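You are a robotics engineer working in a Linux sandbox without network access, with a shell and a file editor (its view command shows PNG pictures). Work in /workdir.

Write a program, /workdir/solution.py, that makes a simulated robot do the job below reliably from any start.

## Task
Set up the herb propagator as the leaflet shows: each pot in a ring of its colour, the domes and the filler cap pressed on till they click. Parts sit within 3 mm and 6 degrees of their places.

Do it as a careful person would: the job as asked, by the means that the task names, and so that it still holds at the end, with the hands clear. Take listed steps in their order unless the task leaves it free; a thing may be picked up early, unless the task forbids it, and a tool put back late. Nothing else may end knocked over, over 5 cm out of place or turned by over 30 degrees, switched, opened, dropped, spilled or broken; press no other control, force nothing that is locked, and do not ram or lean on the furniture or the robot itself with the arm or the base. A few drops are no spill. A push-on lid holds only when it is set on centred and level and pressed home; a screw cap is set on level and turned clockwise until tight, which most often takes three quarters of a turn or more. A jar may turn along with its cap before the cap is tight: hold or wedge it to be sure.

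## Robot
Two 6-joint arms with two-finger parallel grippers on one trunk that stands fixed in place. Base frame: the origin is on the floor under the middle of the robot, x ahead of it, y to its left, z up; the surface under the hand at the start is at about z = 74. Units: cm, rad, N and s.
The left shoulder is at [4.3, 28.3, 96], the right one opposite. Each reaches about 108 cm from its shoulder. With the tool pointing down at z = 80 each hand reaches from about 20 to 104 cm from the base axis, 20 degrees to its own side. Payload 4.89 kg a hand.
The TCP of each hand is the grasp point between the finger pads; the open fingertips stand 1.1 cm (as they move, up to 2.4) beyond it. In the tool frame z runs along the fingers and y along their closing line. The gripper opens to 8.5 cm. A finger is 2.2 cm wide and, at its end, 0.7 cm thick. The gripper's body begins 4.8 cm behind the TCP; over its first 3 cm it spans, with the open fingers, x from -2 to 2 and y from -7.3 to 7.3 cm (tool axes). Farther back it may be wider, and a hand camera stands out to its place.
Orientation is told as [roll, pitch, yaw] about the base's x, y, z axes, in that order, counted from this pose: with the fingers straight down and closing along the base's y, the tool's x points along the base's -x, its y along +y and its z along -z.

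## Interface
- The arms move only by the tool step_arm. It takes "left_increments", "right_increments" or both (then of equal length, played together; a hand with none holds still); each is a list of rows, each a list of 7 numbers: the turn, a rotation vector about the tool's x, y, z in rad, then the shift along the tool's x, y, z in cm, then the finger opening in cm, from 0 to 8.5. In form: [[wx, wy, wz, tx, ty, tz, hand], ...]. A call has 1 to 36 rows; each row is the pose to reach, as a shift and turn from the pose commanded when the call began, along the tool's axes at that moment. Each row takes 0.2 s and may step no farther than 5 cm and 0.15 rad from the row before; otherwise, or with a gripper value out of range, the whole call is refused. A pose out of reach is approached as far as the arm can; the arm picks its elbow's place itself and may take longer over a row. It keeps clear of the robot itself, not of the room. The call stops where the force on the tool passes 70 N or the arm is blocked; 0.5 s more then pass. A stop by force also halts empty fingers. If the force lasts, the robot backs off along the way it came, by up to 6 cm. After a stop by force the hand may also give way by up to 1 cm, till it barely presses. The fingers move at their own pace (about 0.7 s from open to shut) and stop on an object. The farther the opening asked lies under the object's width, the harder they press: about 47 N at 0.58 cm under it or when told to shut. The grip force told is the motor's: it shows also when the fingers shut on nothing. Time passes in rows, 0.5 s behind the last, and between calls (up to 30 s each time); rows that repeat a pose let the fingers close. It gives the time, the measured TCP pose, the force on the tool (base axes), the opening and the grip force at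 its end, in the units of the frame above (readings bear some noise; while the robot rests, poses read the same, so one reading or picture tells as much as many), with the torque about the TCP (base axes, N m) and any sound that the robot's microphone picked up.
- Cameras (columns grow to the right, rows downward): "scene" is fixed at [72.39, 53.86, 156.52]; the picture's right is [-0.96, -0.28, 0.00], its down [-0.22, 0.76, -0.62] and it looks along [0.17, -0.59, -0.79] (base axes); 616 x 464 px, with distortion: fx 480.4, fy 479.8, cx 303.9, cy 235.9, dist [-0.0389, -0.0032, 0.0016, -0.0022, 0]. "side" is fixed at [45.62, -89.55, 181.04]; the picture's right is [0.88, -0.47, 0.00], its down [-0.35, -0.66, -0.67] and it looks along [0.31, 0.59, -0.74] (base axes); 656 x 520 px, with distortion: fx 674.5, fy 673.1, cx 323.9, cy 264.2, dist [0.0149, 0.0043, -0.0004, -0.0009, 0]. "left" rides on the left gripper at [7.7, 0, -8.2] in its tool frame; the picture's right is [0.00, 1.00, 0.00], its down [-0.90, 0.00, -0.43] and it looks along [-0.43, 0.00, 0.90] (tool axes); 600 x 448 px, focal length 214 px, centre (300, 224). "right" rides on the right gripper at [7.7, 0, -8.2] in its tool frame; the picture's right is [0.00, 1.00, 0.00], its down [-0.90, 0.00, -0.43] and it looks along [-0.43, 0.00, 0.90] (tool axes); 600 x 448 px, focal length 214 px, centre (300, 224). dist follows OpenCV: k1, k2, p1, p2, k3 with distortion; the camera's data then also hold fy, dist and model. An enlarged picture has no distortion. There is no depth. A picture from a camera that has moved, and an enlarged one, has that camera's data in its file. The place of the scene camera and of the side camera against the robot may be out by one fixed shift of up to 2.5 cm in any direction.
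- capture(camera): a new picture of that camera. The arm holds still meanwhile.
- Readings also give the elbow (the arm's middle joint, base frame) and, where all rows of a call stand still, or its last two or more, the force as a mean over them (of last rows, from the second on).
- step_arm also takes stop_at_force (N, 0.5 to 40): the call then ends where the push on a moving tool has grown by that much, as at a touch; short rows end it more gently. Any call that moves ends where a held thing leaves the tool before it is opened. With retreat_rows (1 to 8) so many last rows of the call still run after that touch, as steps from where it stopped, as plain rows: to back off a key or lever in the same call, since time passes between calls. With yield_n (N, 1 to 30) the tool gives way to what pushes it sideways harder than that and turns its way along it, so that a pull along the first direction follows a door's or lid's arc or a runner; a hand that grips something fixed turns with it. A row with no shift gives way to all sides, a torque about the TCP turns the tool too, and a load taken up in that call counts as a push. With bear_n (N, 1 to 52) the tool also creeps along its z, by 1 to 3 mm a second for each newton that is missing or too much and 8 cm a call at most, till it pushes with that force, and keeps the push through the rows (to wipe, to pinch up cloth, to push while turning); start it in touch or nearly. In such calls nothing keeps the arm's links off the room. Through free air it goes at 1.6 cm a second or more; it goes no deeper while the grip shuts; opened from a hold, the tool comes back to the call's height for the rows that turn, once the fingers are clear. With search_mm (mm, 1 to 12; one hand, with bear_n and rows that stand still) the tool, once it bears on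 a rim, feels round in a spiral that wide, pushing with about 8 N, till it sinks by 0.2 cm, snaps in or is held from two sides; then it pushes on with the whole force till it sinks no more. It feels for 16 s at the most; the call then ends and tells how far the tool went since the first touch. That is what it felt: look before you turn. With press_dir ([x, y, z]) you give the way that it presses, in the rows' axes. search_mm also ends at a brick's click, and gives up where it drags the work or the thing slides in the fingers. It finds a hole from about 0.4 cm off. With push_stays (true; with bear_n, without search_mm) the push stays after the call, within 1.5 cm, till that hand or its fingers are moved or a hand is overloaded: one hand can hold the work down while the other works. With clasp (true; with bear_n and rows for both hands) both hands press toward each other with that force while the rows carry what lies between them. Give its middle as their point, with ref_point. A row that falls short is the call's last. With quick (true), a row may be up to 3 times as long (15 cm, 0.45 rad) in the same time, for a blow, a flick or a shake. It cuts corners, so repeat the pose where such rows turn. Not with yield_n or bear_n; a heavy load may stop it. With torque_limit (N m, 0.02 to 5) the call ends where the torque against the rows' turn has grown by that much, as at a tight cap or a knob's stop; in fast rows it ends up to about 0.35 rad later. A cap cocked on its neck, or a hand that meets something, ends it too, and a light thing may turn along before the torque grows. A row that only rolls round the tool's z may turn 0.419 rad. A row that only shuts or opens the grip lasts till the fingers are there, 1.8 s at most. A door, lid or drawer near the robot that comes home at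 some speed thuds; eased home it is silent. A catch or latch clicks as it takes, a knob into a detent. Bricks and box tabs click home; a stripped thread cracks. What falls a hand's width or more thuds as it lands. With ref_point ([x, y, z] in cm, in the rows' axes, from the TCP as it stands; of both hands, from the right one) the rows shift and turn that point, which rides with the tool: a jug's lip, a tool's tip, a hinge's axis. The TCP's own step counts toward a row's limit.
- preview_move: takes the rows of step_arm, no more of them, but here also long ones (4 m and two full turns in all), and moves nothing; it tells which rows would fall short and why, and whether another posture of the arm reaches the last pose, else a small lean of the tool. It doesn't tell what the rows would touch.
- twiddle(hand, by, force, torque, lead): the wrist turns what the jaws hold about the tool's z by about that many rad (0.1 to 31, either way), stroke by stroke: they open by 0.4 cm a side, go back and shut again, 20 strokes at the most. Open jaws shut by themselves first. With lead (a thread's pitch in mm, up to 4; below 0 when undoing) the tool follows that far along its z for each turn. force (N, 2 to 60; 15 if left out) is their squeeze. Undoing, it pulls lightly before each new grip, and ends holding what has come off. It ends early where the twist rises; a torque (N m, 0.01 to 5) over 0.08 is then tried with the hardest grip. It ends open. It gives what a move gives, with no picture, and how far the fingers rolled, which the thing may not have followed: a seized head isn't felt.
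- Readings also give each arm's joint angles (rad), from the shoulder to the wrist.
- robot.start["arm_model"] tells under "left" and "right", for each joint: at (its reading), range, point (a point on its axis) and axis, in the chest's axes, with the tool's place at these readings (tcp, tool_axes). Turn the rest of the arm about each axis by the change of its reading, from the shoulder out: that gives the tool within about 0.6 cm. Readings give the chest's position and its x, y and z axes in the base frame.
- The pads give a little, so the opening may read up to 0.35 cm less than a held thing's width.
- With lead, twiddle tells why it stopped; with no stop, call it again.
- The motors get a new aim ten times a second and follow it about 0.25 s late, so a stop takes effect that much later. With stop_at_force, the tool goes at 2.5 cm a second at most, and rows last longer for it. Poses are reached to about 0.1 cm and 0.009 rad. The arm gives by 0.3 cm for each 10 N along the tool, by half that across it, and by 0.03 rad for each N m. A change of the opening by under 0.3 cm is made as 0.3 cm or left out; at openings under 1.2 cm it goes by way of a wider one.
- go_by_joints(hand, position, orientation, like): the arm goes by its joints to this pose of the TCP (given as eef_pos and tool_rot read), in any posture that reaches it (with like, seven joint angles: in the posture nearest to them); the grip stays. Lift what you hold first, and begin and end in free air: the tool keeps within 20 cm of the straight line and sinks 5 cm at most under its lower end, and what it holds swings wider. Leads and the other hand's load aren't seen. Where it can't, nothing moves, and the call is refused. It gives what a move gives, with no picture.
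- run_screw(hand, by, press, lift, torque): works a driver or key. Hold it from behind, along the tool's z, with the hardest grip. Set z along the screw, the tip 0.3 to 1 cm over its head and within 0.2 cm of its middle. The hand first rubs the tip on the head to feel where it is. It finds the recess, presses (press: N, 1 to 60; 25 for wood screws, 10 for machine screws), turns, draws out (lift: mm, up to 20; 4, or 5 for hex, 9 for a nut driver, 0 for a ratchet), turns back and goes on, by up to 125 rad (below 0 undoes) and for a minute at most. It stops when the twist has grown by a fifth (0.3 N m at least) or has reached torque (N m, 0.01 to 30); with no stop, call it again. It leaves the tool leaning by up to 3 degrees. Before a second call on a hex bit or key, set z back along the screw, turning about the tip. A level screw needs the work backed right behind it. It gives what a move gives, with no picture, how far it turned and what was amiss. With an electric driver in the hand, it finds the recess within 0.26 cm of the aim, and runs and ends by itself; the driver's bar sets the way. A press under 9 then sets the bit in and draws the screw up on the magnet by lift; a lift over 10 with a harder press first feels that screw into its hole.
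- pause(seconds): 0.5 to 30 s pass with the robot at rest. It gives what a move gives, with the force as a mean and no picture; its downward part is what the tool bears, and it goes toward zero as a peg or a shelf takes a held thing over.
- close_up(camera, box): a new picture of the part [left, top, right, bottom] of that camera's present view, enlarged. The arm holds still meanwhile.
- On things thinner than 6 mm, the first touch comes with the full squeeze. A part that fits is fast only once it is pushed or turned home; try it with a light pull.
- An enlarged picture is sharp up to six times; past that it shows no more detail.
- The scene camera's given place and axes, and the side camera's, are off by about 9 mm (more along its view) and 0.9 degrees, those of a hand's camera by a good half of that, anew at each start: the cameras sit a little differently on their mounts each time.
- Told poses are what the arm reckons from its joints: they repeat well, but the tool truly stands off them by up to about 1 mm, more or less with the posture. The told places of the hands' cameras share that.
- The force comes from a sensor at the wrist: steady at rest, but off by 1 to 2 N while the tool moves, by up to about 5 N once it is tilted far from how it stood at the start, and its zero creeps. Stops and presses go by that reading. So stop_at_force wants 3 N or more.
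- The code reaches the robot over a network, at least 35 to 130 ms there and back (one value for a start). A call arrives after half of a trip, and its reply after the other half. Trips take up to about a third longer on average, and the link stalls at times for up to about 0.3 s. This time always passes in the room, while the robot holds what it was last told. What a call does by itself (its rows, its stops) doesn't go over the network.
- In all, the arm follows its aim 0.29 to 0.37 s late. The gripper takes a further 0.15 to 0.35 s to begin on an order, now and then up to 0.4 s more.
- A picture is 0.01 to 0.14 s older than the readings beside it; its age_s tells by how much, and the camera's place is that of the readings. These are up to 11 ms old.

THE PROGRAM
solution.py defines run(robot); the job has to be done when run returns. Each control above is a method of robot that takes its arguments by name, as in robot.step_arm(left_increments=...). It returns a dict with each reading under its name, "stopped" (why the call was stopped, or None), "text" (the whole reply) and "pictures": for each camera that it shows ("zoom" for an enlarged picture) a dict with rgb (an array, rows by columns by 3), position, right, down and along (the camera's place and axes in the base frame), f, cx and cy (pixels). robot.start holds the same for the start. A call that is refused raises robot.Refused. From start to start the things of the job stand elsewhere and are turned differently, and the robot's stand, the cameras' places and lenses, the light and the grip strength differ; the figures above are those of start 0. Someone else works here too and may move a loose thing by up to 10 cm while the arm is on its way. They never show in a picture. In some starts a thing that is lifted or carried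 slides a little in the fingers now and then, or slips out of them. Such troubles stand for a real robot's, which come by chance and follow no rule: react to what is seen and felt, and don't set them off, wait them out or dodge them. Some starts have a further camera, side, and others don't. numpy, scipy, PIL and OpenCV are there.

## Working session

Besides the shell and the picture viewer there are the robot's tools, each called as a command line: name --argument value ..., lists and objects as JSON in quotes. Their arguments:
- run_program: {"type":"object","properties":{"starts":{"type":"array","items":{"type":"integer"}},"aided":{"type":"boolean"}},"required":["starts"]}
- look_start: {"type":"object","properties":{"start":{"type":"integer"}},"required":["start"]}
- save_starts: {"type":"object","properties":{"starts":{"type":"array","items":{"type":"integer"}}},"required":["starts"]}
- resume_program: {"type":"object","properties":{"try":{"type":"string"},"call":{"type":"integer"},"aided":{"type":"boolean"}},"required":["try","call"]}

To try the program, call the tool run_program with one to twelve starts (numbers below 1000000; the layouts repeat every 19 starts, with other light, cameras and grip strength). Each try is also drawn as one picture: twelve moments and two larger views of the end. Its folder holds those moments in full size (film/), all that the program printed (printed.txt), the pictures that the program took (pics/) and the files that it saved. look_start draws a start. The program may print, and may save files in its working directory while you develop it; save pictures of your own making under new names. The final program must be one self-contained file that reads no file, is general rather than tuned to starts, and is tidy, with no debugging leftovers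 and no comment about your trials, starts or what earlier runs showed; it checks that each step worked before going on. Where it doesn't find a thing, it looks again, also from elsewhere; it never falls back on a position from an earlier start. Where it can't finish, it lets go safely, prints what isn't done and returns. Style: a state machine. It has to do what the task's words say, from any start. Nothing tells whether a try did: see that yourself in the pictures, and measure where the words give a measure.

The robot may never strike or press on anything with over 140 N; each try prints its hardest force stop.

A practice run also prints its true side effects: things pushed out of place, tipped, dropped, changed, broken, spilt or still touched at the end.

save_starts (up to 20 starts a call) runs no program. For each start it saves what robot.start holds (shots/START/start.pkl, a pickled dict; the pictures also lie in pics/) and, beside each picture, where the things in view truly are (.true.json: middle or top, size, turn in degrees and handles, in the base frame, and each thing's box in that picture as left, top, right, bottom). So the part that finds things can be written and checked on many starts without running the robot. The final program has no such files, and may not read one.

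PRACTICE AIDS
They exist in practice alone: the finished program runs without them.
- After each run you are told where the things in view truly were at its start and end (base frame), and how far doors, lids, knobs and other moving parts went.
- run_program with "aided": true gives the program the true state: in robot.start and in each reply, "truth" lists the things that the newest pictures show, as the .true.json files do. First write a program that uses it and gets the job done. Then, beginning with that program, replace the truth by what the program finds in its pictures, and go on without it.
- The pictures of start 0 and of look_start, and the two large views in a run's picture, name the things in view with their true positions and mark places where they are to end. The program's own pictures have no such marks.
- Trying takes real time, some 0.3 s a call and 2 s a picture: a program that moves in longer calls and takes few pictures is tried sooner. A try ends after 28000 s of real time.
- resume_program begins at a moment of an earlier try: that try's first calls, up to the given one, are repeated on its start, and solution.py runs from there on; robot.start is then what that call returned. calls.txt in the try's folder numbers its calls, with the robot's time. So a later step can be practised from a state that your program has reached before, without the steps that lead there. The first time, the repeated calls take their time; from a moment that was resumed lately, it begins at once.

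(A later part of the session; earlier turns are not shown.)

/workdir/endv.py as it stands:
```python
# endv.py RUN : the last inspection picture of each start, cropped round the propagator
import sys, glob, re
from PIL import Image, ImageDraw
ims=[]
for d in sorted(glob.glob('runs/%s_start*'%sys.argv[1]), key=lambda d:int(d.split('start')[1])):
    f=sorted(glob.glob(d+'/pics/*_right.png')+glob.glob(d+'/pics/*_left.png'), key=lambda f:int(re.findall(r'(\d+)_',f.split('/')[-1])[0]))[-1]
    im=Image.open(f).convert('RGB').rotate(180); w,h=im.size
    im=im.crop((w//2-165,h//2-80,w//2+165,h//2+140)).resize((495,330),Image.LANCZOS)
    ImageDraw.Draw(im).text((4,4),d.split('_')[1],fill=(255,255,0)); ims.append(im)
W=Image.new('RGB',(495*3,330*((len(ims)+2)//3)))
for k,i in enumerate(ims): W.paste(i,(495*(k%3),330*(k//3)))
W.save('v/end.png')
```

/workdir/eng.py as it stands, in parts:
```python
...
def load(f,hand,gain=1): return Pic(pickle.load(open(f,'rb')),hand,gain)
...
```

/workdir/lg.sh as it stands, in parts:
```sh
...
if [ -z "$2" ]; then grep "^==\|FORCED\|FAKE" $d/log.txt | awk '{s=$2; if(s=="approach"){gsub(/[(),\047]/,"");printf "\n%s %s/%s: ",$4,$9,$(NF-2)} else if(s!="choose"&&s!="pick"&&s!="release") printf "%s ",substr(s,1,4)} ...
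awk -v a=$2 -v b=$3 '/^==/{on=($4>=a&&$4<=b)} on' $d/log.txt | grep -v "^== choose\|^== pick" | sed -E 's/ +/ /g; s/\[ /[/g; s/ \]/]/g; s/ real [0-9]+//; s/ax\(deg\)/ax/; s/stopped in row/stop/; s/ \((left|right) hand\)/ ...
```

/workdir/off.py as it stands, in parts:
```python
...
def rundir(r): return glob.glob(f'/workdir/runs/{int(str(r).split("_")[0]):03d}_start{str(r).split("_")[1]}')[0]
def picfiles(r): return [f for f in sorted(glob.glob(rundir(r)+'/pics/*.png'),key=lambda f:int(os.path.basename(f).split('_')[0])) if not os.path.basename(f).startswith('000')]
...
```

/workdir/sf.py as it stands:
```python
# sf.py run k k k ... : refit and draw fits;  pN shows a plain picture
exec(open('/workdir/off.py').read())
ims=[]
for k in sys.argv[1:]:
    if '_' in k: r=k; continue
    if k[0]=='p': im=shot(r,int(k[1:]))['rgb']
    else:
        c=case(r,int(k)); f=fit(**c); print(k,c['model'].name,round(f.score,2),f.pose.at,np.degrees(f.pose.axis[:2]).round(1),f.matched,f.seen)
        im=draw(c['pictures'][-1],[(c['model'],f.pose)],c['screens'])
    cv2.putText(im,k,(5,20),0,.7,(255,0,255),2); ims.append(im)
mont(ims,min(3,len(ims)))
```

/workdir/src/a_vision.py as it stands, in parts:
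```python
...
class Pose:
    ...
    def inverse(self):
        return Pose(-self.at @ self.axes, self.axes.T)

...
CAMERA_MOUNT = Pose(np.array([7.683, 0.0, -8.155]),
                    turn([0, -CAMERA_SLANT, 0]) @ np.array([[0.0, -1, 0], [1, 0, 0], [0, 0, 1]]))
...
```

```bash
cd /workdir && awk '/^==/{on=($4>=68&&$4<=140)} on' runs/041_start14/log.txt | grep -v "^== choose\|^== pick" | sed -E 's/ +/ /g; s/\[ /[/g; s/ \]/]/g; s/ real [0-9]+.*//; s/ax\(deg\)/ax/; s/stopped in row/stop/; s/ \((left|right) hand\)//; s/; the comm.*//' | awk '/^== (inspect|examine)/{skip=1} /^== approach/{skip=0} !skip' | grep -v "^==" | cut -c1-165 | head -62
```

```text
 fit30 orange pot p23 s0.88 [99.38 -24.91 74.37] d [0.13 0.09 0.] ax [0. -0.] [20 23 5 23 8]/[20 23 5 23 11] ERR [0.08 -0.01 -0.03] tilt 0 
 fit31 orange pot p23 s0.90 [91.08 -28.44 74.37] d [0.08 -0.19 0.] ax [-0. -0.] [20 22 0 22 7]/[20 23 0 22 7] ERR [0.08 -0.04 -0.03] tilt 0 
 fit32 yellow pot p23 s0.68 [107.34 -20.83 74.37] d [0.09 -0.08 -0.] ax [-0. 0.] [20 21 1 23 19]/[23 23 19 23 25] ERR [-0.36 0.17 0.37] tilt 0 
 fit33 dome p23 s0.47 [116.79 5.66 74.37] d [0.04 -0.09 0.] ax [-0. -0.] [28 0 0]/[48 33 0] ERR [33.39 25.56 -0.03] tilt 0 
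 loose: filler cap [89.7 25.4 74.4]; gauge tube [82.7 25.2 74.4]; float [75.6 25.2 74.4]; purple pot [91.2 -19.9 74.4]; dome [75.9 -20.1 74.4]; dome [83.6 -20. 74.4]
 fit34 dome p24 s0.83 [83.47 -28.42 74.37] d [-0.03 -0.17 0.] ax [0. -0.] [48 4 0]/[48 32 0] ERR [-0.03 0.08 -0.03] tilt 0 
 fit35 dome p24 s0.82 [83.52 -36.94 74.37] d [0.02 -0.44 0.] ax [0. -0.] [48 5 0]/[48 34 0] ERR [0.02 0.16 -0.03] tilt 0 
 fit36 gauge tube p24 s0.48 [82.61 -39.68 74.37] d [0.11 -0.68 0.] ax [0. 0.] [12 0 13]/[21 0 25] ERR [0.11 -65.08 -0.03] tilt 0 
 loose: filler cap [89.7 25.4 74.4]; gauge tube [82.7 25.2 74.4]; float [75.6 25.2 74.4]; purple pot [91.2 -19.9 74.4]; dome [75.9 -20.1 74.4]; dome [83.6 -20. 74.4]
 fit37 dome p25 s0.47 [116.21 6.68 74.37] d [0.21 -0.07 0.] ax [-0. -0.] [28 0 0]/[48 33 0] ERR [32.8 26.58 -0.03] tilt 0 
 grip left cost 2.46 pick [0. 0.3 -2.44] put [-0. 0.3 1.49] [89.66 25.43 74.37] lean 0 
 #69 109s r 14rows [54.21 -48.01 105.1] [0. -0. 0.94] F [0.1, 0.1, 0.0] gap 8.52 0.0 
 #70 113s l 11rows [89.11 25.13 88.71] [-0.01 0.3 -2.44] F [-0.9, 0.6, 0.0] gap 4.56 0.1 
 #71 116s l 6rows [89.13 24.94 84.66] [0.01 0.3 -2.44] F [-0.5, 0.7, 0.9] gap 4.56 0.0 
 fit38 filler cap p28 s0.53 [89.49 25.48 74.37] d [-0.01 -0.02 -0.] ax [0. 0.] [41 0 0 0]/[72 0 0 0] ERR [-0.01 -0.02 -0.03] tilt 0 
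 fit39 filler cap p29 s0.91 [89.49 25.45 74.38] d [-0.01 -0.03 0.01] ax [0. 0.] [71 0 0 0]/[72 0 0 0] ERR [-0.01 -0.05 -0.02] tilt 0 
 #74 121s l 18rows [88.97 24.98 78.02] [0. 0.31 -2.44] F [-0.4, 0.7, 1.0] gap 4.56 0.1 
 fit40 filler cap p30 s0.92 [89.49 25.44 74.44] d [-0. -0.01 0.06] ax [0. 0.] [72 0 0 0]/[72 0 0 0] ERR [-0.01 -0.06 0.04] tilt 0 
 #76 123s l 1rows [88.98 24.97 78.05] [-0.01 0.3 -2.44] F [-0.3, 0.5, 0.9] gap 3.16 48.1 
 #77 125s l 5rows [88.96 24.99 87.6] [-0.01 0.3 -2.44] F [-0.3, 0.8, 0.0] gap 3.16 47.5 
 #78 132s l 32rows [81.58 -9.13 87.5] [-0.01 0.3 1.48] F [1.1, -0.4, -0.5] gap 3.16 48.0 
 #79 135s l 6rows [81.61 -9.12 83.45] [-0. 0.29 1.49] F [0.7, -0.9, -0.1] gap 3.16 49.0 
 fit41 deck p31 s0.89 [84.9 2.05 77.89] d [-0.23 0.07 0.02] ax [0. 0.] yaw -89.09 ERR [-0.2 0.05 0.14] tilt 0 yaw -90.0 
 fit42 filler cap p32 s0.83 [81.51 -9.77 79.86] d [-0.01 0.26 0.03] ax [0.2 -0.6] [53 0 0 0]/[58 0 0 0] ERR [0.01 0.02 0.06] tilt 1 
 #82 137s l 11rows [81.57 -9.43 81.47] [-0.01 0.31 1.49] F [0.8, -0.9, 1.3] gap 3.16 48.5 ['stop 9: touch
 #83 138s l 2rows [81.56 -9.43 83.42] [-0.01 0.3 1.49] F [0.9, -1.1, -1.1] gap 3.16 48.0 
 #84 140s l 3rows [81.57 -9.43 86.71] [-0.01 0.3 1.49] F [0.7, -1.0, -1.0] gap 3.16 47.7 
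 #85 141s l 2rows [81.58 -9.3 86.65] [-0.01 0.31 1.5] F [0.9, -0.8, -0.8] gap 3.16 48.1 
 #86 143s l 5rows [81.51 -9.38 83.49] [0. 0.3 1.5] F [0.8, -0.9, -0.1] gap 3.16 48.0 
 fit43 deck p33 s0.82 [84.88 2.06 77.87] d [-0.02 0.01 0.] ax [0. -0.] yaw -89.08 ERR [-0.22 0.06 0.12] tilt 0 yaw -90.0 
 fit44 filler cap p34 s0.83 [81.41 -10.02 79.86] d [0. 0.01 -0.02] ax [0.3 -0.2] [53 0 0 0]/[58 0 0 0] ERR [0.01 0.08 0.06] tilt 0 
 #89 145s l 11rows [81.53 -9.37 81.48] [0. 0.3 1.49] F [1.0, -0.4, 1.0] gap 3.16 47.8 ['stop 9: touch
 #90 146s l 2rows [81.52 -9.36 83.44] [0. 0.3 1.49] F [0.8, -0.8, -0.8] gap 3.16 48.3 
 #91 148s l 3rows [81.52 -9.37 86.69] [0. 0.3 1.49] F [0.8, -0.6, -0.9] gap 3.16 48.4 
 #92 149s l 2rows [81.49 -9.36 86.67] [-0.01 0.3 1.5] F [0.9, -1.0, -0.9] gap 3.16 48.6 
 #93 151s l 5rows [81.47 -9.36 83.49] [-0.01 0.3 1.5] F [0.8, -1.1, -0.1] gap 3.16 47.3 
 fit45 deck p35 s0.79 [84.87 2.04 77.88] d [-0.01 -0.02 0.01] ax [0. 0.] yaw -89.06 ERR [-0.23 0.04 0.13] tilt 0 yaw -90.0 
 fit46 filler cap p36 s0.80 [81.38 -10.03 79.91] d [-0. -0. 0.01] ax [-0.2 -0.1] [51 0 0 0]/[58 0 0 0] ERR [-0.02 0.07 0.11] tilt 0 
 #96 154s l 11rows [81.56 -9.38 81.46] [-0.01 0.3 1.49] F [0.8, -0.8, 0.5] gap 3.16 47.9 ['stop 9: touch
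 #97 155s l 2rows [81.58 -9.39 83.47] [-0. 0.3 1.49] F [0.7, -1.0, -1.1] gap 3.16 48.3 
 #98 156s l 3rows [81.58 -9.41 86.68] [-0. 0.3 1.49] F [1.0, -0.7, -0.6] gap 3.16 48.6 
 #99 157s l 2rows [81.54 -9.39 86.63] [-0.01 0.3 1.5] F [0.8, -0.8, -1.0] gap 3.16 48.0 
 #100 159s l 5rows [81.52 -9.37 83.46] [-0.01 0.3 1.49] F [1.0, -0.8, 0.1] gap 3.16 48.5 
 fit47 deck p37 s0.79 [84.91 2.02 77.89] d [0.04 -0.02 0.02] ax [0. 0.] yaw -89.09 ERR [-0.19 0.02 0.14] tilt 0 yaw -90.0 
 fit48 filler cap p38 s0.80 [81.43 -10.03 79.9] d [0. 0. 0.] ax [-0.2 -0.2] [51 0 0 0]/[58 0 0 0] ERR [0.03 0.07 0.1] tilt 1 
 #103 162s l 11rows [81.52 -9.38 81.48] [-0. 0.3 1.49] F [1.0, -0.7, 1.3] gap 3.16 48.1 ['stop 9: touch
 #104 163s l 2rows [81.5 -9.36 83.45] [-0. 0.3 1.49] F [0.9, -1.1, -0.6] gap 3.16 48.2 
 #105 164s l 3rows [81.51 -9.36 87.58] [0. 0.3 1.49] F [0.6, -1.1, -0.5] gap 3.16 48.0 
 #106 172s l 33rows [88.98 25.25 87.5] [-0.01 0.31 -2.44] F [-0.6, 0.2, 0.3] gap 3.16 48.0 
 #107 174s l 7rows [89.13 25.15 82.01] [-0. 0.3 -2.44] F [-0.8, 0.3, 0.5] gap 3.16 48.4 
 fit49 filler cap p39 s0.89 [89.64 25.58 78.37] d [0.01 0. -0.05] ax [0.1 0.3] [57 0 0 0]/[58 0 0 0] ERR [-0.06 -0.02 -0.03] tilt 1 
 #109 178s l 13rows [89.14 25.12 78.06] [-0.01 0.31 -2.45] F [-0.8, 0.7, 1.5] gap 3.16 48.1 ['stop 13: touch
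 #110 179s l 1rows [89.14 25.12 78.06] [-0.01 0.31 -2.45] F [-0.8, 0.4, 0.9] gap 4.52 0.1 
 #111 181s l 4rows [89.13 25.14 84.67] [-0.01 0.31 -2.45] F [-0.8, 0.5, 0.6] gap 4.52 0.0 
 grip left cost 2.43 pick [-0. 0.3 1.22] put [-0. 0.3 1.5] [89.69 25.61 74.43] lean 0 
 #123 212s l 35rows [89.98 26.26 87.83] [0. 0.3 1.22] F [0.4, -1.0, -0.2] gap 4.52 0.1 
 #124 214s l 5rows [90. 26.25 84.67] [0. 0.3 1.22] F [0.5, -1.0, 0.1] gap 4.52 0.1 
 fit60 gauge tube p45 s0.59 [82.38 25.41 74.37] d [-0.12 0.16 -0.] ax [0. -0.] [20 23 5]/[34 27 15] ERR [-0.12 0.01 -0.03] tilt 0 
 fit61 filler cap p46 s0.91 [89.66 25.66 74.39] d [-0.03 0.05 -0.04] ax [-0. 0.] [71 0 0 0]/[72 0 0 0] ERR [-0.04 0.06 -0.01] tilt 0 
 #127 218s l 18rows [89.83 26.23 78.01] [-0. 0.31 1.22] F [0.6, -1.1, 0.1] gap 4.52 0.1 
 fit62 filler cap p47 s0.92 [89.67 25.66 74.4] d [0.01 0. 0.01] ax [-0. 0.] [72 0 0 0]/[72 0 0 0] ERR [-0.03 0.06 0.] tilt 0 
 #129 220s l 1rows [89.83 26.23 78.04] [-0. 0.31 1.22] F [0.5, -1.2, 0.3] gap 3.2 41.3 
```

```bash
cd /workdir && cat > /tmp/tl.py <<'EOF'
exec(open('/workdir/off.py').read())
def diffs(r):
    out=[]; last={}
    for l in open(rundir(r)+'/log.txt'):
        m=re.match(r'\s+#(\d+) \d+s ([lr]) \d+rows \[([^\]]*)\] \[([^\]]*)\]',l)
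        if m: last=dict(n=int(m[1]),h=m[2],at=np.array(m[3].split(),float),rot=np.array(m[4].split(),float),seen=0); continue
        m=re.match(r'\s+fit\d+ [a-z ]+ p(\d+) ',l)
        if m and last and not last['seen']:
            last['seen']=1; f=picfiles(r)[int(m[1])]; d=json.load(open(f[:-4]+'.json'))
            told=Rotation.from_matrix(np.column_stack([d["right"],d["down"],d["along"]])).as_matrix()
            T=Pose(np.array(d['position']),told)@CAMERA_MOUNT.inverse()
            if np.linalg.norm(T.at-last['at'])<1.5: out.append((last['n'],last['h'],T.at-last['at'],(T.at-last['at'])@T.axes,last['rot'],last['at']))
    return out
for r in ('41_14','41_89','40_85'):
    D=diffs(r); E=np.array([x[2] for x in D]); print(r,len(D),'std',E.std(0),'mean tool',np.array([x[3] for x in D]).mean(0))
    for x in D:
        if np.linalg.norm(x[2])>0.13: print('   ',x[0],x[1],x[2].round(2),x[3].round(2),x[4],x[5])
EOF
python /tmp/tl.py | head -40; cat runs/041_start14/pics/$(ls runs/041_start14/pics | grep json | sed -n 40p)
```

```text
41_14 121 std [0.073 0.102 0.034] mean tool [ 0.087 -0.004  0.052]
    2 l [ 0.2   0.15 -0.04] [ 0.21 -0.05  0.13] [-0.    0.4  -2.69] [75.49 26.79 95.34]
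    12 l [-0.03 -0.24 -0.06] [0.23 0.05 0.07] [-0.35  0.1   1.54] [83.25 41.89 91.04]
    14 l [0.2  0.07 0.03] [ 0.2  -0.05  0.06] [-0.    0.4  -3.04] [74.7  -0.85 95.24]
    18 l [ 0.19  0.15 -0.03] [ 0.22 -0.03  0.1 ] [-0.   0.3 -2.6] [80.76 -0.59 91.03]
    21 l [-0.02  0.29 -0.04] [ 0.27 -0.04  0.1 ] [ 0.01  0.19 -1.64] [88.85 38.13 84.69]
    24 l [-0.01  0.26 -0.03] [ 0.24 -0.03  0.08] [ 0.01  0.2  -1.64] [88.91 38.22 77.92]
    28 l [ 0.21  0.01 -0.03] [ 0.2  -0.03  0.08] [0.   0.21 3.06] [71.48  0.98 97.75]
    35 l [ 0.19  0.04 -0.02] [ 0.18 -0.05  0.06] [0.   0.21 3.07] [84.83  1.08 85.41]
    37 l [ 0.21  0.02 -0.03] [ 0.19 -0.04  0.08] [-0.    0.26  3.07] [84.62  1.15 85.48]
    39 l [ 0.28 -0.02 -0.06] [0.26 0.01 0.13] [-0.    0.26  3.08] [84.64  1.04 85.54]
    42 l [ 0.21 -0.   -0.02] [ 0.19 -0.01  0.07] [-0.01  0.27  3.08] [84.69  1.05 81.19]
    46 l [ 0.27  0.01 -0.04] [ 0.25 -0.03  0.09] [-0.    0.2   3.07] [71.45  0.88 97.62]
    53 l [ 0.23  0.03 -0.03] [ 0.21 -0.05  0.08] [-0.01  0.21  3.07] [84.58  1.02 84.97]
    71 l [ 0.16  0.17 -0.03] [ 0.21 -0.03  0.1 ] [ 0.01  0.3  -2.44] [89.13 24.94 84.66]
    74 l [ 0.18  0.17 -0.02] [ 0.23 -0.02  0.09] [ 0.    0.31 -2.44] [88.97 24.98 78.02]
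    79 l [-0.04 -0.24 -0.  ] [0.23 0.02 0.07] [-0.    0.29  1.49] [81.61 -9.12 83.45]
    86 l [-0.04 -0.21 -0.03] [0.2  0.02 0.09] [0.  0.3 1.5] [81.51 -9.38 83.49]
    93 l [-0.05 -0.24  0.  ] [0.23 0.03 0.07] [-0.01  0.3   1.5 ] [81.47 -9.36 83.49]
    100 l [-0.05 -0.23  0.01] [0.22 0.03 0.06] [-0.01  0.3   1.49] [81.52 -9.37 83.46]
    107 l [ 0.16  0.18 -0.01] [ 0.22 -0.03  0.08] [-0.    0.3  -2.44] [89.13 25.15 82.01]
    121 l [0.2  0.15 0.08] [ 0.23 -0.05  0.11] [-0.    0.75 -2.72] [80.61 21.45 91.03]
    124 l [-0.13 -0.24 -0.03] [0.25 0.04 0.11] [0.   0.3  1.22] [90.   26.25 84.67]
    127 l [-0.12 -0.2  -0.  ] [0.21 0.04 0.07] [-0.    0.31  1.22] [89.83 26.23 78.01]
    132 l [-0.01 -0.23 -0.01] [ 0.22 -0.01  0.08] [0.   0.31 1.49] [81.73 -9.2  83.51]
    139 l [-0.06 -0.22  0.01] [0.22 0.05 0.06] [0.   0.32 1.49] [81.56 -9.47 83.48]
    144 l [-0.03 -0.26 -0.01] [0.24 0.01 0.09] [-0.    0.32  1.49] [81.43 -9.35 84.61]
    150 l [ 0.09 -0.17 -0.03] [0.19 0.01 0.06] [0.  0.2 2.1] [ 81.61 -10.27  83.97]
    273 l [0.13 0.23 0.01] [ 0.24 -0.05  0.1 ] [ 0.    0.4  -2.26] [88.14  4.07 85.45]
    278 l [0.14 0.23 0.01] [ 0.25 -0.04  0.09] [ 0.01  0.39 -2.25] [88.17  4.28 86.  ]
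    413 l [0.21 0.1  0.11] [ 0.24 -0.05  0.08] [ 0.    0.75 -2.9 ] [72.22 10.1  91.05]
    434 l [ 0.15  0.22 -0.01] [ 0.24 -0.06  0.11] [-0.01  0.4  -2.39] [72.74 47.14 95.34]
    515 l [ 0.12 -0.17 -0.02] [0.19 0.   0.08] [0.   0.3  2.18] [88.45 -2.15 85.25]
    520 l [ 0.12 -0.18  0.  ] [0.21 0.01 0.06] [0.  0.3 2.2] [88.35 -2.23 89.55]
    527 l [ 0.14 -0.2   0.02] [ 0.23 -0.    0.08] [-0.01  0.4   2.18] [88.72 -2.58 89.1 ]
    589 l [0.24 0.06 0.1 ] [ 0.25 -0.02  0.1 ] [-0.01  0.75 -2.96] [65.91  8.44 91.07]
    593 l [-0.08 -0.19 -0.12] [0.22 0.01 0.08] [-0.33 -0.21  1.1 ] [73.56 11.84 85.26]
    596 l [-0.09 -0.15 -0.14] [0.2  0.04 0.09] [-0.34 -0.21  1.1 ] [73.51 11.85 79.53]
    600 l [-0.1  -0.19  0.16] [0.24 0.03 0.11] [-0.56  1.08  0.96] [70.16  3.79 93.59]
41_89 107 std [0.016 0.034 0.024] mean tool [-0.004  0.026  0.015]
{"position": [81.0, -14.48, 93.57], "right": [-0.9976, 0.0681, -0.0086], "down": [0.0662, 0.9878, 0.141], "along": [0.0181, 0.1401, -0.99], "f": 214.4, "cx": 300.0, "cy": 224.0, "age_s": 0.089}
```

```bash
cd /workdir && wc -l src/*.py && cat build.sh && grep -n "CAMERA_MOUNT\|\.mount\|\.tool\b\|Camera(" src/*.py off.py sf.py endv.py && cat /tmp/tl.py
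```

```text
   667 src/a_vision.py
   394 src/b_arm.py
   915 src/c_job.py
   165 src/dev.py
    16 src/exp_lib.py
  2157 total
#!/bin/sh
# build.sh [dev [drop probability]]
cd /workdir; cat src/a_vision.py src/b_arm.py src/c_job.py > solution.py
[ "$1" = dev ] && sed "s/DROPS/${2:-0}/; s/MOVES/${3:-0}/" src/dev.py >> solution.py
python -m py_compile solution.py; wc -l solution.py
src/a_vision.py:162:CAMERA_MOUNT = Pose(np.array([7.683, 0.0, -8.155]),
src/a_vision.py:411:    mount: Pose = field(default_factory=lambda: CAMERA_MOUNT)
src/a_vision.py:424:        self.tool = Pose(np.array(shot["position"], float), told) @ CAMERA_MOUNT.inverse()
src/a_vision.py:425:        self.fingers = [solid.placed(self.tool) for solid in finger_solids(gap)]
src/a_vision.py:429:        return self.tool @ self.camera.mount
src/a_vision.py:551:    change, pose, mount = np.zeros(len(sigma)), guess, camera.mount if camera else None
src/a_vision.py:561:                    tool, eye = edges.picture.tool, edges.picture.eye
src/a_vision.py:572:                camera.mount = Pose(mount.at + change[6:9], turn(change[9:]) @ mount.axes)
src/b_arm.py:28:        self.camera = Camera()
src/b_arm.py:117:        ahead = (self.pose @ self.camera.mount).local(points)
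src/b_arm.py:135:        sight = axes @ CAMERA_MOUNT.axes @ unit(np.array([0, -0.15, 1]))
src/b_arm.py:136:        pose = Pose(target - distance * sight - axes @ CAMERA_MOUNT.at, axes)
src/b_arm.py:162:    camera = block(4.0, 4.0, -3.6, 0.6).placed(Pose(CAMERA_MOUNT.at, turn([0, -CAMERA_SLANT, 0])))
src/b_arm.py:288:        hand = [solid.placed(grip.tool) for solid in hand_solids(model.width, opening)]
src/b_arm.py:295:                between = np.arccos(taking.axis @ grip.tool.axis)
src/b_arm.py:298:                meeting = meeting_pose(giver, grip.tool, taking, point)
src/b_arm.py:299:                roll = max(abs(giver.posture(meeting @ grip.tool).roll), abs(taker.posture(meeting @ taking).roll))
src/b_arm.py:300:                parting = [0 * UP] + [way * k for way in (grip.tool.axis, -taking.axis) for k in (1.5, 3.0)]
src/b_arm.py:306:                    options.append(Grip(giver, grip.tool, grip.spin, cost, second, meeting))
src/c_job.py:285:        found = fit(model, picture.tool @ self.held, [picture], slack, frame=tool.axes)
src/c_job.py:290:            fits = [fit(model, picture.tool @ guess, [picture], slack, 1.0, frame=tool.axes) for guess in guesses]
src/c_job.py:294:            self.held = picture.tool.inverse() @ found.pose
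src/c_job.py:400:            camera.mount = CAMERA_MOUNT
src/c_job.py:612:        if not self.travel(self.hover_over(model, part.pose, part.pose @ self.grip.tool), model.width + FINGER_PLAY):
src/c_job.py:625:        goal = part.pose @ self.grip.tool
src/c_job.py:630:            part.pose, goal = pose, pose @ self.grip.tool
src/c_job.py:654:        goal, self.arm = pose @ grip.tool, grip.arm
src/c_job.py:786:        self.failures.append(Pose(self.part.middle, (self.part.pose @ self.grip.tool).axes))
src/dev.py:35:    c = pictures[0].camera; m0 = c.mount
src/dev.py:46:        _log("      fit%d %s %s s%.2f" % (len(_D["fits"]), model.name, pictures[-1].id, r.score), r.pose.at, "d", r.pose.at - guess.at, "ax(deg)", np.degrees(r.pose.axis[:2]).round(1), "yaw %.2f" % np.degrees(r.pose.yaw) if model in (DECK, TROUGH) else "%s/%s" % (r.matched.astype(int), r.seen.astype(int)), tr, ("mount %s" % (c.mount.at - CAMERA_MOUNT.at)) if camera else "")
src/dev.py:154:        if state.__name__ == "approach": _log("      grip", s.grip.arm.side, "cost %.2f" % s.grip.cost, "pick", tool_angles((s.part.pose @ s.grip.tool).axes), "put", tool_angles((s.base @ s.seat.target @ s.grip.spin @ s.grip.tool).axes), s.part.pose.at, "lean %.0f" % np.degrees(s.part.pose.lean), "HANDOVER" * bool(s.grip.next_grip))
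src/exp_lib.py:5:    a.camera = Camera(); a.reading = robot.start; a.opening = a.gap; a.clicked = False; a.focal, a.picture_size = 214., np.array([600, 448])
off.py:17:    f=fits(r)[k]; c=Camera(Pose(*f['mount']),f['gain']); ps=[Picture(shot(r,int(i[1:])),c,g) for i,g in f['pics']]
exec(open('/workdir/off.py').read())
def diffs(r):
    out=[]; last={}
    for l in open(rundir(r)+'/log.txt'):
        m=re.match(r'\s+#(\d+) \d+s ([lr]) \d+rows \[([^\]]*)\] \[([^\]]*)\]',l)
        if m: last=dict(n=int(m[1]),h=m[2],at=np.array(m[3].split(),float),rot=np.array(m[4].split(),float),seen=0); continue
        m=re.match(r'\s+fit\d+ [a-z ]+ p(\d+) ',l)
        if m and last and not last['seen']:
            last['seen']=1; f=picfiles(r)[int(m[1])]; d=json.load(open(f[:-4]+'.json'))
            told=Rotation.from_matrix(np.column_stack([d["right"],d["down"],d["along"]])).as_matrix()
            T=Pose(np.array(d['position']),told)@CAMERA_MOUNT.inverse()
            if np.linalg.norm(T.at-last['at'])<1.5: out.append((last['n'],last['h'],T.at-last['at'],(T.at-last['at'])@T.axes,last['rot'],last['at']))
    return out
for r in ('41_14','41_89','40_85'):
    D=diffs(r); E=np.array([x[2] for x in D]); print(r,len(D),'std',E.std(0),'mean tool',np.array([x[3] for x in D]).mean(0))
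    for x in D:
        if np.linalg.norm(x[2])>0.13: print('   ',x[0],x[1],x[2].round(2),x[3].round(2),x[4],x[5])
```

```bash
cd /workdir && cat src/a_vision.py | sed -n 1,330p
```

```text
"""Set up the herb propagator in the leaflet's order.

Deck into the trough, filler cap, six pots, six domes, gauge tube, float. The hand cameras
are calibrated on the deck's rings, and every part is found by fitting its outlines to
pictures: where it stands, how it sits in the fingers, and where it has ended up.
Units are cm, rad and N.
"""
import re
from dataclasses import dataclass, field
from functools import lru_cache

import cv2
import numpy as np
from scipy import ndimage
from scipy.spatial.transform import Rotation

UP = np.array([0.0, 0.0, 1.0])
TOOL_DOWN = np.diag([-1.0, 1.0, -1.0])
TABLE_ABOUT = 74.0
TRAY_HEIGHT = 0.4


# ---------------------------------------------------------------- geometry

def unit(vector):
    return vector / np.linalg.norm(vector, axis=-1, keepdims=True)


def flat_distance(a, b):
    return np.linalg.norm((a - b)[..., :2], axis=-1)


def wrap(angle):
    return (angle + np.pi) % (2 * np.pi) - np.pi


def ramp(value, zero, one):
    return np.clip((value - zero) / (one - zero), 0, 1)


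def turn(vector):
    return Rotation.from_rotvec(vector).as_matrix()


def turn_vector(matrix):
    return Rotation.from_matrix(matrix).as_rotvec()


def tool_axes(roll_pitch_yaw):
    return Rotation.from_euler("xyz", roll_pitch_yaw).as_matrix() @ TOOL_DOWN


def tilted_axes(about_x, about_y, spin):
    return turn([about_x, about_y, 0]) @ turn(spin * UP) @ TOOL_DOWN


@dataclass
class Pose:
    at: np.ndarray
    axes: np.ndarray = field(default_factory=lambda: np.eye(3))

    def __matmul__(self, other):
        return Pose(self.point(other.at), self.axes @ other.axes)

    def point(self, local):
        return np.asarray(local, float) @ self.axes.T + self.at

    def local(self, point):
        return (point - self.at) @ self.axes

    def inverse(self):
        return Pose(-self.at @ self.axes, self.axes.T)

    def shifted(self, shift):
        return Pose(self.at + shift, self.axes)

    @property
    def axis(self):
        return self.axes[:, 2]

    @property
    def lean(self):
        return np.arccos(np.clip(self.axes[2, 2], -1, 1))

    @property
    def yaw(self):
        return np.arctan2(self.axes[1, 0], self.axes[0, 0])


def place(x, y, z, yaw=0.0):
    return Pose(np.array([x, y, z], float), turn(yaw * UP))


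@dataclass
class Solid:
    """A box, or a cylinder along its z, about the middle of its pose."""
    pose: Pose
    half: np.ndarray
    is_round: bool = False

    def placed(self, pose):
        return Solid(pose @ self.pose, self.half, self.is_round)

    @property
    def top(self):
        return self.pose.at[2] + np.abs(self.pose.axes[2]) @ self.half

    def distance(self, points):
        p = self.pose.local(points)
        if self.is_round:
            over = np.stack([np.hypot(p[..., 0], p[..., 1]), np.abs(p[..., 2])], -1) - self.half[1:]
        else:
            over = np.abs(p) - self.half
        return np.linalg.norm(np.maximum(over, 0), axis=-1) + np.minimum(over.max(-1), 0)

    def crossed(self, eye, points, margin=0.0, beyond=False):
        """Which sight lines pass through the solid before (or also beyond) their points."""
        start, way, half = self.pose.local(eye), (points - eye) @ self.pose.axes + 1e-9, self.half + margin
        low, high = (-half - start) / way, (half - start) / way
        near, far = np.minimum(low, high).max(1), np.maximum(low, high).min(1)
        if self.is_round:
            square = (way[:, :2] ** 2).sum(1)
            middle = -(way[:, :2] @ start[:2]) / square
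            spread = np.sqrt(np.maximum(middle ** 2 - (start[:2] @ start[:2] - half[0] ** 2) / square, 0))
            near, far = np.maximum(near, middle - spread), np.minimum(far, middle + spread)
        return (near < far) & (far > 0) & (beyond | (near < 1))

    def surface(self, spacing):
        """Points on the edges and faces."""
        counts = np.ceil(2 * self.half / spacing).astype(int) + 1
        if self.is_round:
            heights = np.linspace(-self.half[2], self.half[2], counts[2])
            points = lathe(*[(self.half[0], z) for z in heights], count=max(6, 3 * counts[0]))
        else:
            grid = np.stack(np.meshgrid(*[np.linspace(-1, 1, n) for n in counts]), -1).reshape(-1, 3)
            points = grid[np.abs(grid).max(1) == 1] * self.half
        return self.pose.point(points)


def cylinder(radius, low, high, x=0.0, y=0.0):
    return Solid(place(x, y, (low + high) / 2), np.array([radius, radius, (high - low) / 2]), True)


def block(length, width, low, high, x=0.0, y=0.0):
    return Solid(place(x, y, (low + high) / 2), np.array([length, width, high - low]) / 2)


def lathe(*profile, x=0.0, y=0.0, count=72):
    angle = np.arange(count) * 2 * np.pi / count
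    return np.vstack([np.column_stack([x + r * np.cos(angle), y + r * np.sin(angle), np.full(count, z)])
                      for r, z in profile])


def rounded_plate(length, width, radius, *heights):
    corner = lathe(*[(radius, z) for z in heights], count=26)
    return corner + np.sign(corner) * [length / 2 - radius, width / 2 - radius, 0]


# ---------------------------------------------------------------- the hand

CAMERA_SLANT = np.arcsin(0.43)
CAMERA_MOUNT = Pose(np.array([7.683, 0.0, -8.155]),
                    turn([0, -CAMERA_SLANT, 0]) @ np.array([[0.0, -1, 0], [1, 0, 0], [0, 0, 1]]))
PAD_HALF_WIDTH = 1.1


def fingertip(gap):
    """How far the fingertips stand beyond the TCP; they swing on a four-bar link."""
    return np.sqrt(5.75 ** 2 - (gap / 2 - 0.57) ** 2) - 3.3


def finger_solids(gap):
    """The fingers, their links and the palm in the tool frame."""
    half, tip = gap / 2, fingertip(gap)
    elbow = (5.9 + 0.15 * half, -6.5 - 0.6 * half)
    links = [((half + 0.38, tip), (half + 0.38, tip - 3.8), 0.36, PAD_HALF_WIDTH),
             ((half + 0.7, tip - 0.9), (half + 0.95, tip - 3.8), 0.4, 0.8),
             ((half + 0.1, tip - 4.45), (half + 3.1, tip - 5.15), 0.65, 1.35),
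             ((1.2, -8.2), (half + 0.8, tip - 3.95), 0.65, 1.95),
             ((half + 2.3, tip - 4.9), elbow, 0.6, 1.3),
             ((3.0, -8.35), elbow, 0.7, 1.3)]
    solids = [block(3.2, 4.8, -8.0, -4.8), block(6.6, 7.6, -14.0, -6.8)]
    for start, end, thick, wide in links:
        for side in (1, -1):
            a, b = np.array([0, side * start[0], start[1]]), np.array([0, side * end[0], end[1]])
            along = unit(b - a)
            axes = np.column_stack([[1, 0, 0], along, np.cross([1, 0, 0], along)])
            solids.append(Solid(Pose((a + b) / 2, axes), np.array([wide, np.linalg.norm(b - a) / 2, thick])))
    return solids


# ---------------------------------------------------------------- the parts

NEAR, FAR = -1, 1
ALL_ROUND, ABOVE, HIGH, LOW = (-1, 1), (0, 1), (0.3, 1), (-1, 0.3)


@dataclass
class Outline:
    """The convex outline of some points, with the colours on its two sides.

    It counts only where it lies clear of the solids in apart, only while the sine of the camera's
    elevation over the part is within facing, and with side set only on its half near to or far
    from the camera. worth is how much it speaks against the part when it doesn't show.
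    """
    points: np.ndarray
    inside: str
    outside: str = None
    apart: tuple = ()
    facing: tuple = ALL_ROUND
    side: int = 0
    count: int = 48
    worth: float = 1.0

    def faces(self, elevation_sine):
        return self.facing[0] <= elevation_sine <= self.facing[1]


@dataclass
class Marks:
    """What gives a part away in a top view: (colour, weight, x, y) at one height, blurred."""
    height: float
    blur: float
    points: list
    yaws: tuple = (0.0,)


def ring_of(colour, weight, radius):
    return [(colour, weight / 8, x, y) for x, y, _ in lathe((radius, 0), count=8)]


def spot(colour, height, radius):
    return Marks(height, 0.25, ring_of(colour, 1, 0.6 * radius) + ring_of(colour, -1, 1.5 * radius + 0.9))


@dataclass(eq=False)
class Model:
    """A kind of part, with its z along its axis.

    band is the stretch of the axis that the pads may hold, width the part's width there and
    squeeze how much narrower the fingers are told to go; a fallen part is taken by its waist.
    In its place it reaches down by depth into what takes it; it is lowered till it touches or
    is only shy above home.
    """
    name: str
    outlines: list
    solids: list
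    marks: Marks
    band: tuple = (0.0, 0.0)
    width: float = 0.0
    squeeze: float = 1.0
    depth: float = 0.0
    waist: float = None
    grip_x: float = 0.0
    clicks: bool = False
    shy: float = -0.8

    @property
    def points(self):
        return self.surface(3.0)

    @property
    def colour(self):
        return self.outlines[0].inside

    @property
    def height(self):
        return self.points[:, 2].max()

    @property
    def edges(self):
        return np.vstack([outline.points for outline in self.outlines])

    def surface(self, spacing):
        return np.vstack([solid.surface(spacing) for solid in self.solids])

    def placed(self, pose):
        return [solid.placed(pose) for solid in self.solids]

    def middle(self, pose):
        return pose.point([0, 0, self.height / 2])


RINGS = [(colour, x, y) for colour, x in (("orange", -10.4), ("yellow", -2.8), ("purple", 4.8)) for y in (3.6, -3.6)]
FILL, LEVEL = (11.8, -3.6), (11.8, 3.6)
DECK_THICKNESS = 0.4
LEDGE_HEIGHT = 3.8


def trough_model():
    """The trough's frame is that of the deck on its ledges."""
    outline = Outline(rounded_plate(29.25, 15.15, 0.8, 0.1 - LEDGE_HEIGHT, 0.3), "any green", count=200)
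    walls = [block(29.2, 0.3, -LEDGE_HEIGHT, 0.4, y=y) for y in (7.45, -7.45)]
    walls += [block(0.3, 15.2, -LEDGE_HEIGHT, 0.4, x=x) for x in (14.45, -14.45)]
    marks = [("green", weight / 26, x, y) for weight, margin in ((1, -1.5), (-1, 2.5))
             for x, y, _ in rounded_plate(29.2 + 2 * margin, 15.2 + 2 * margin, 5.0, 0)]
    return Model("trough", [outline], walls, Marks(-1.5, 1.0, marks, np.radians(np.arange(-180, 0, 4))))


def deck_model():
    knob = cylinder(1.0, 0, 2.5, x=1.0)
    outlines = [Outline(lathe((2.9, 0), x=x, y=y), colour, "pale", (knob,), ABOVE) for colour, x, y in RINGS]
    outlines += [Outline(lathe((radius, 0), x=x, y=y), "darker", "pale", (), ABOVE, NEAR, 24)
                 for radius, (x, y) in ((1.3, FILL), (0.9, LEVEL))]
    outlines.append(Outline(rounded_plate(28.4, 14.4, 0.5, 0.0), "lighter", None, (), ABOVE, FAR, 120))
    marks = [(colour, 2.5, x, y) for colour, x, y in RINGS]
    marks += [("pale", 0.2, x, y) for x, y in ((-6.6, 0), (1, 0), (8.6, 0), (12, 0), (9.2, 5.5), (9.2, -5.5))]
    return Model("deck", outlines, [block(28.4, 14.4, -DECK_THICKNESS, 0), knob],
                 Marks(0, 2.3, marks, np.radians(np.arange(-180, 180, 4))),
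                 band=(0.45, 2.4), width=2.0, depth=0.8, grip_x=1.0)


def pot_model(colour):
    body, collar, neck = cylinder(1.9, 0, 3.0), cylinder(2.4, 3.0, 4.8), cylinder(2.1, 4.8, 5.4)
    outlines = [Outline(lathe((1.55, 0.0), (2.1, 3.0)), colour, apart=(collar,)),
                Outline(lathe((2.4, 3.0), (2.39, 4.76)), colour, apart=(body, neck), worth=0.5),
                Outline(lathe((2.15, 5.0), (2.0, 5.4)), colour, apart=(collar,)),
                Outline(lathe((1.9, 5.39)), "soil", colour, (), ABOVE, NEAR),
                Outline(lathe((1.9, 5.26)), "soil", colour, (), ABOVE, FAR)]
    marks = Marks(5.2, 0.25, ring_of(colour, 1.2, 2.15) + ring_of("soil", 1, 1.3) + ring_of(colour, -0.5, 4.0))
    return Model(colour + " pot", outlines, [body, collar, neck, cylinder(1.5, 5.4, 6.6)], marks,
                 band=(3.25, 4.8), width=4.8, squeeze=0.3, depth=3.0, waist=3.9)


def dome_model():
    wall, top, knob = cylinder(2.4, 0.3, 3.0), cylinder(1.8, 3.0, 4.2), cylinder(0.62, 4.2, 4.8)
    rim = lathe((2.39, 0.0), (2.39, 0.27))
    outlines = [Outline(lathe((0.64, 4.4), (0.64, 4.75), (0.6, 4.8)), "green", facing=ABOVE),
                Outline(rim, "green", None, (wall, top), HIGH, count=72, worth=0.15),
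                Outline(rim, "any green", facing=LOW, count=72)]
```

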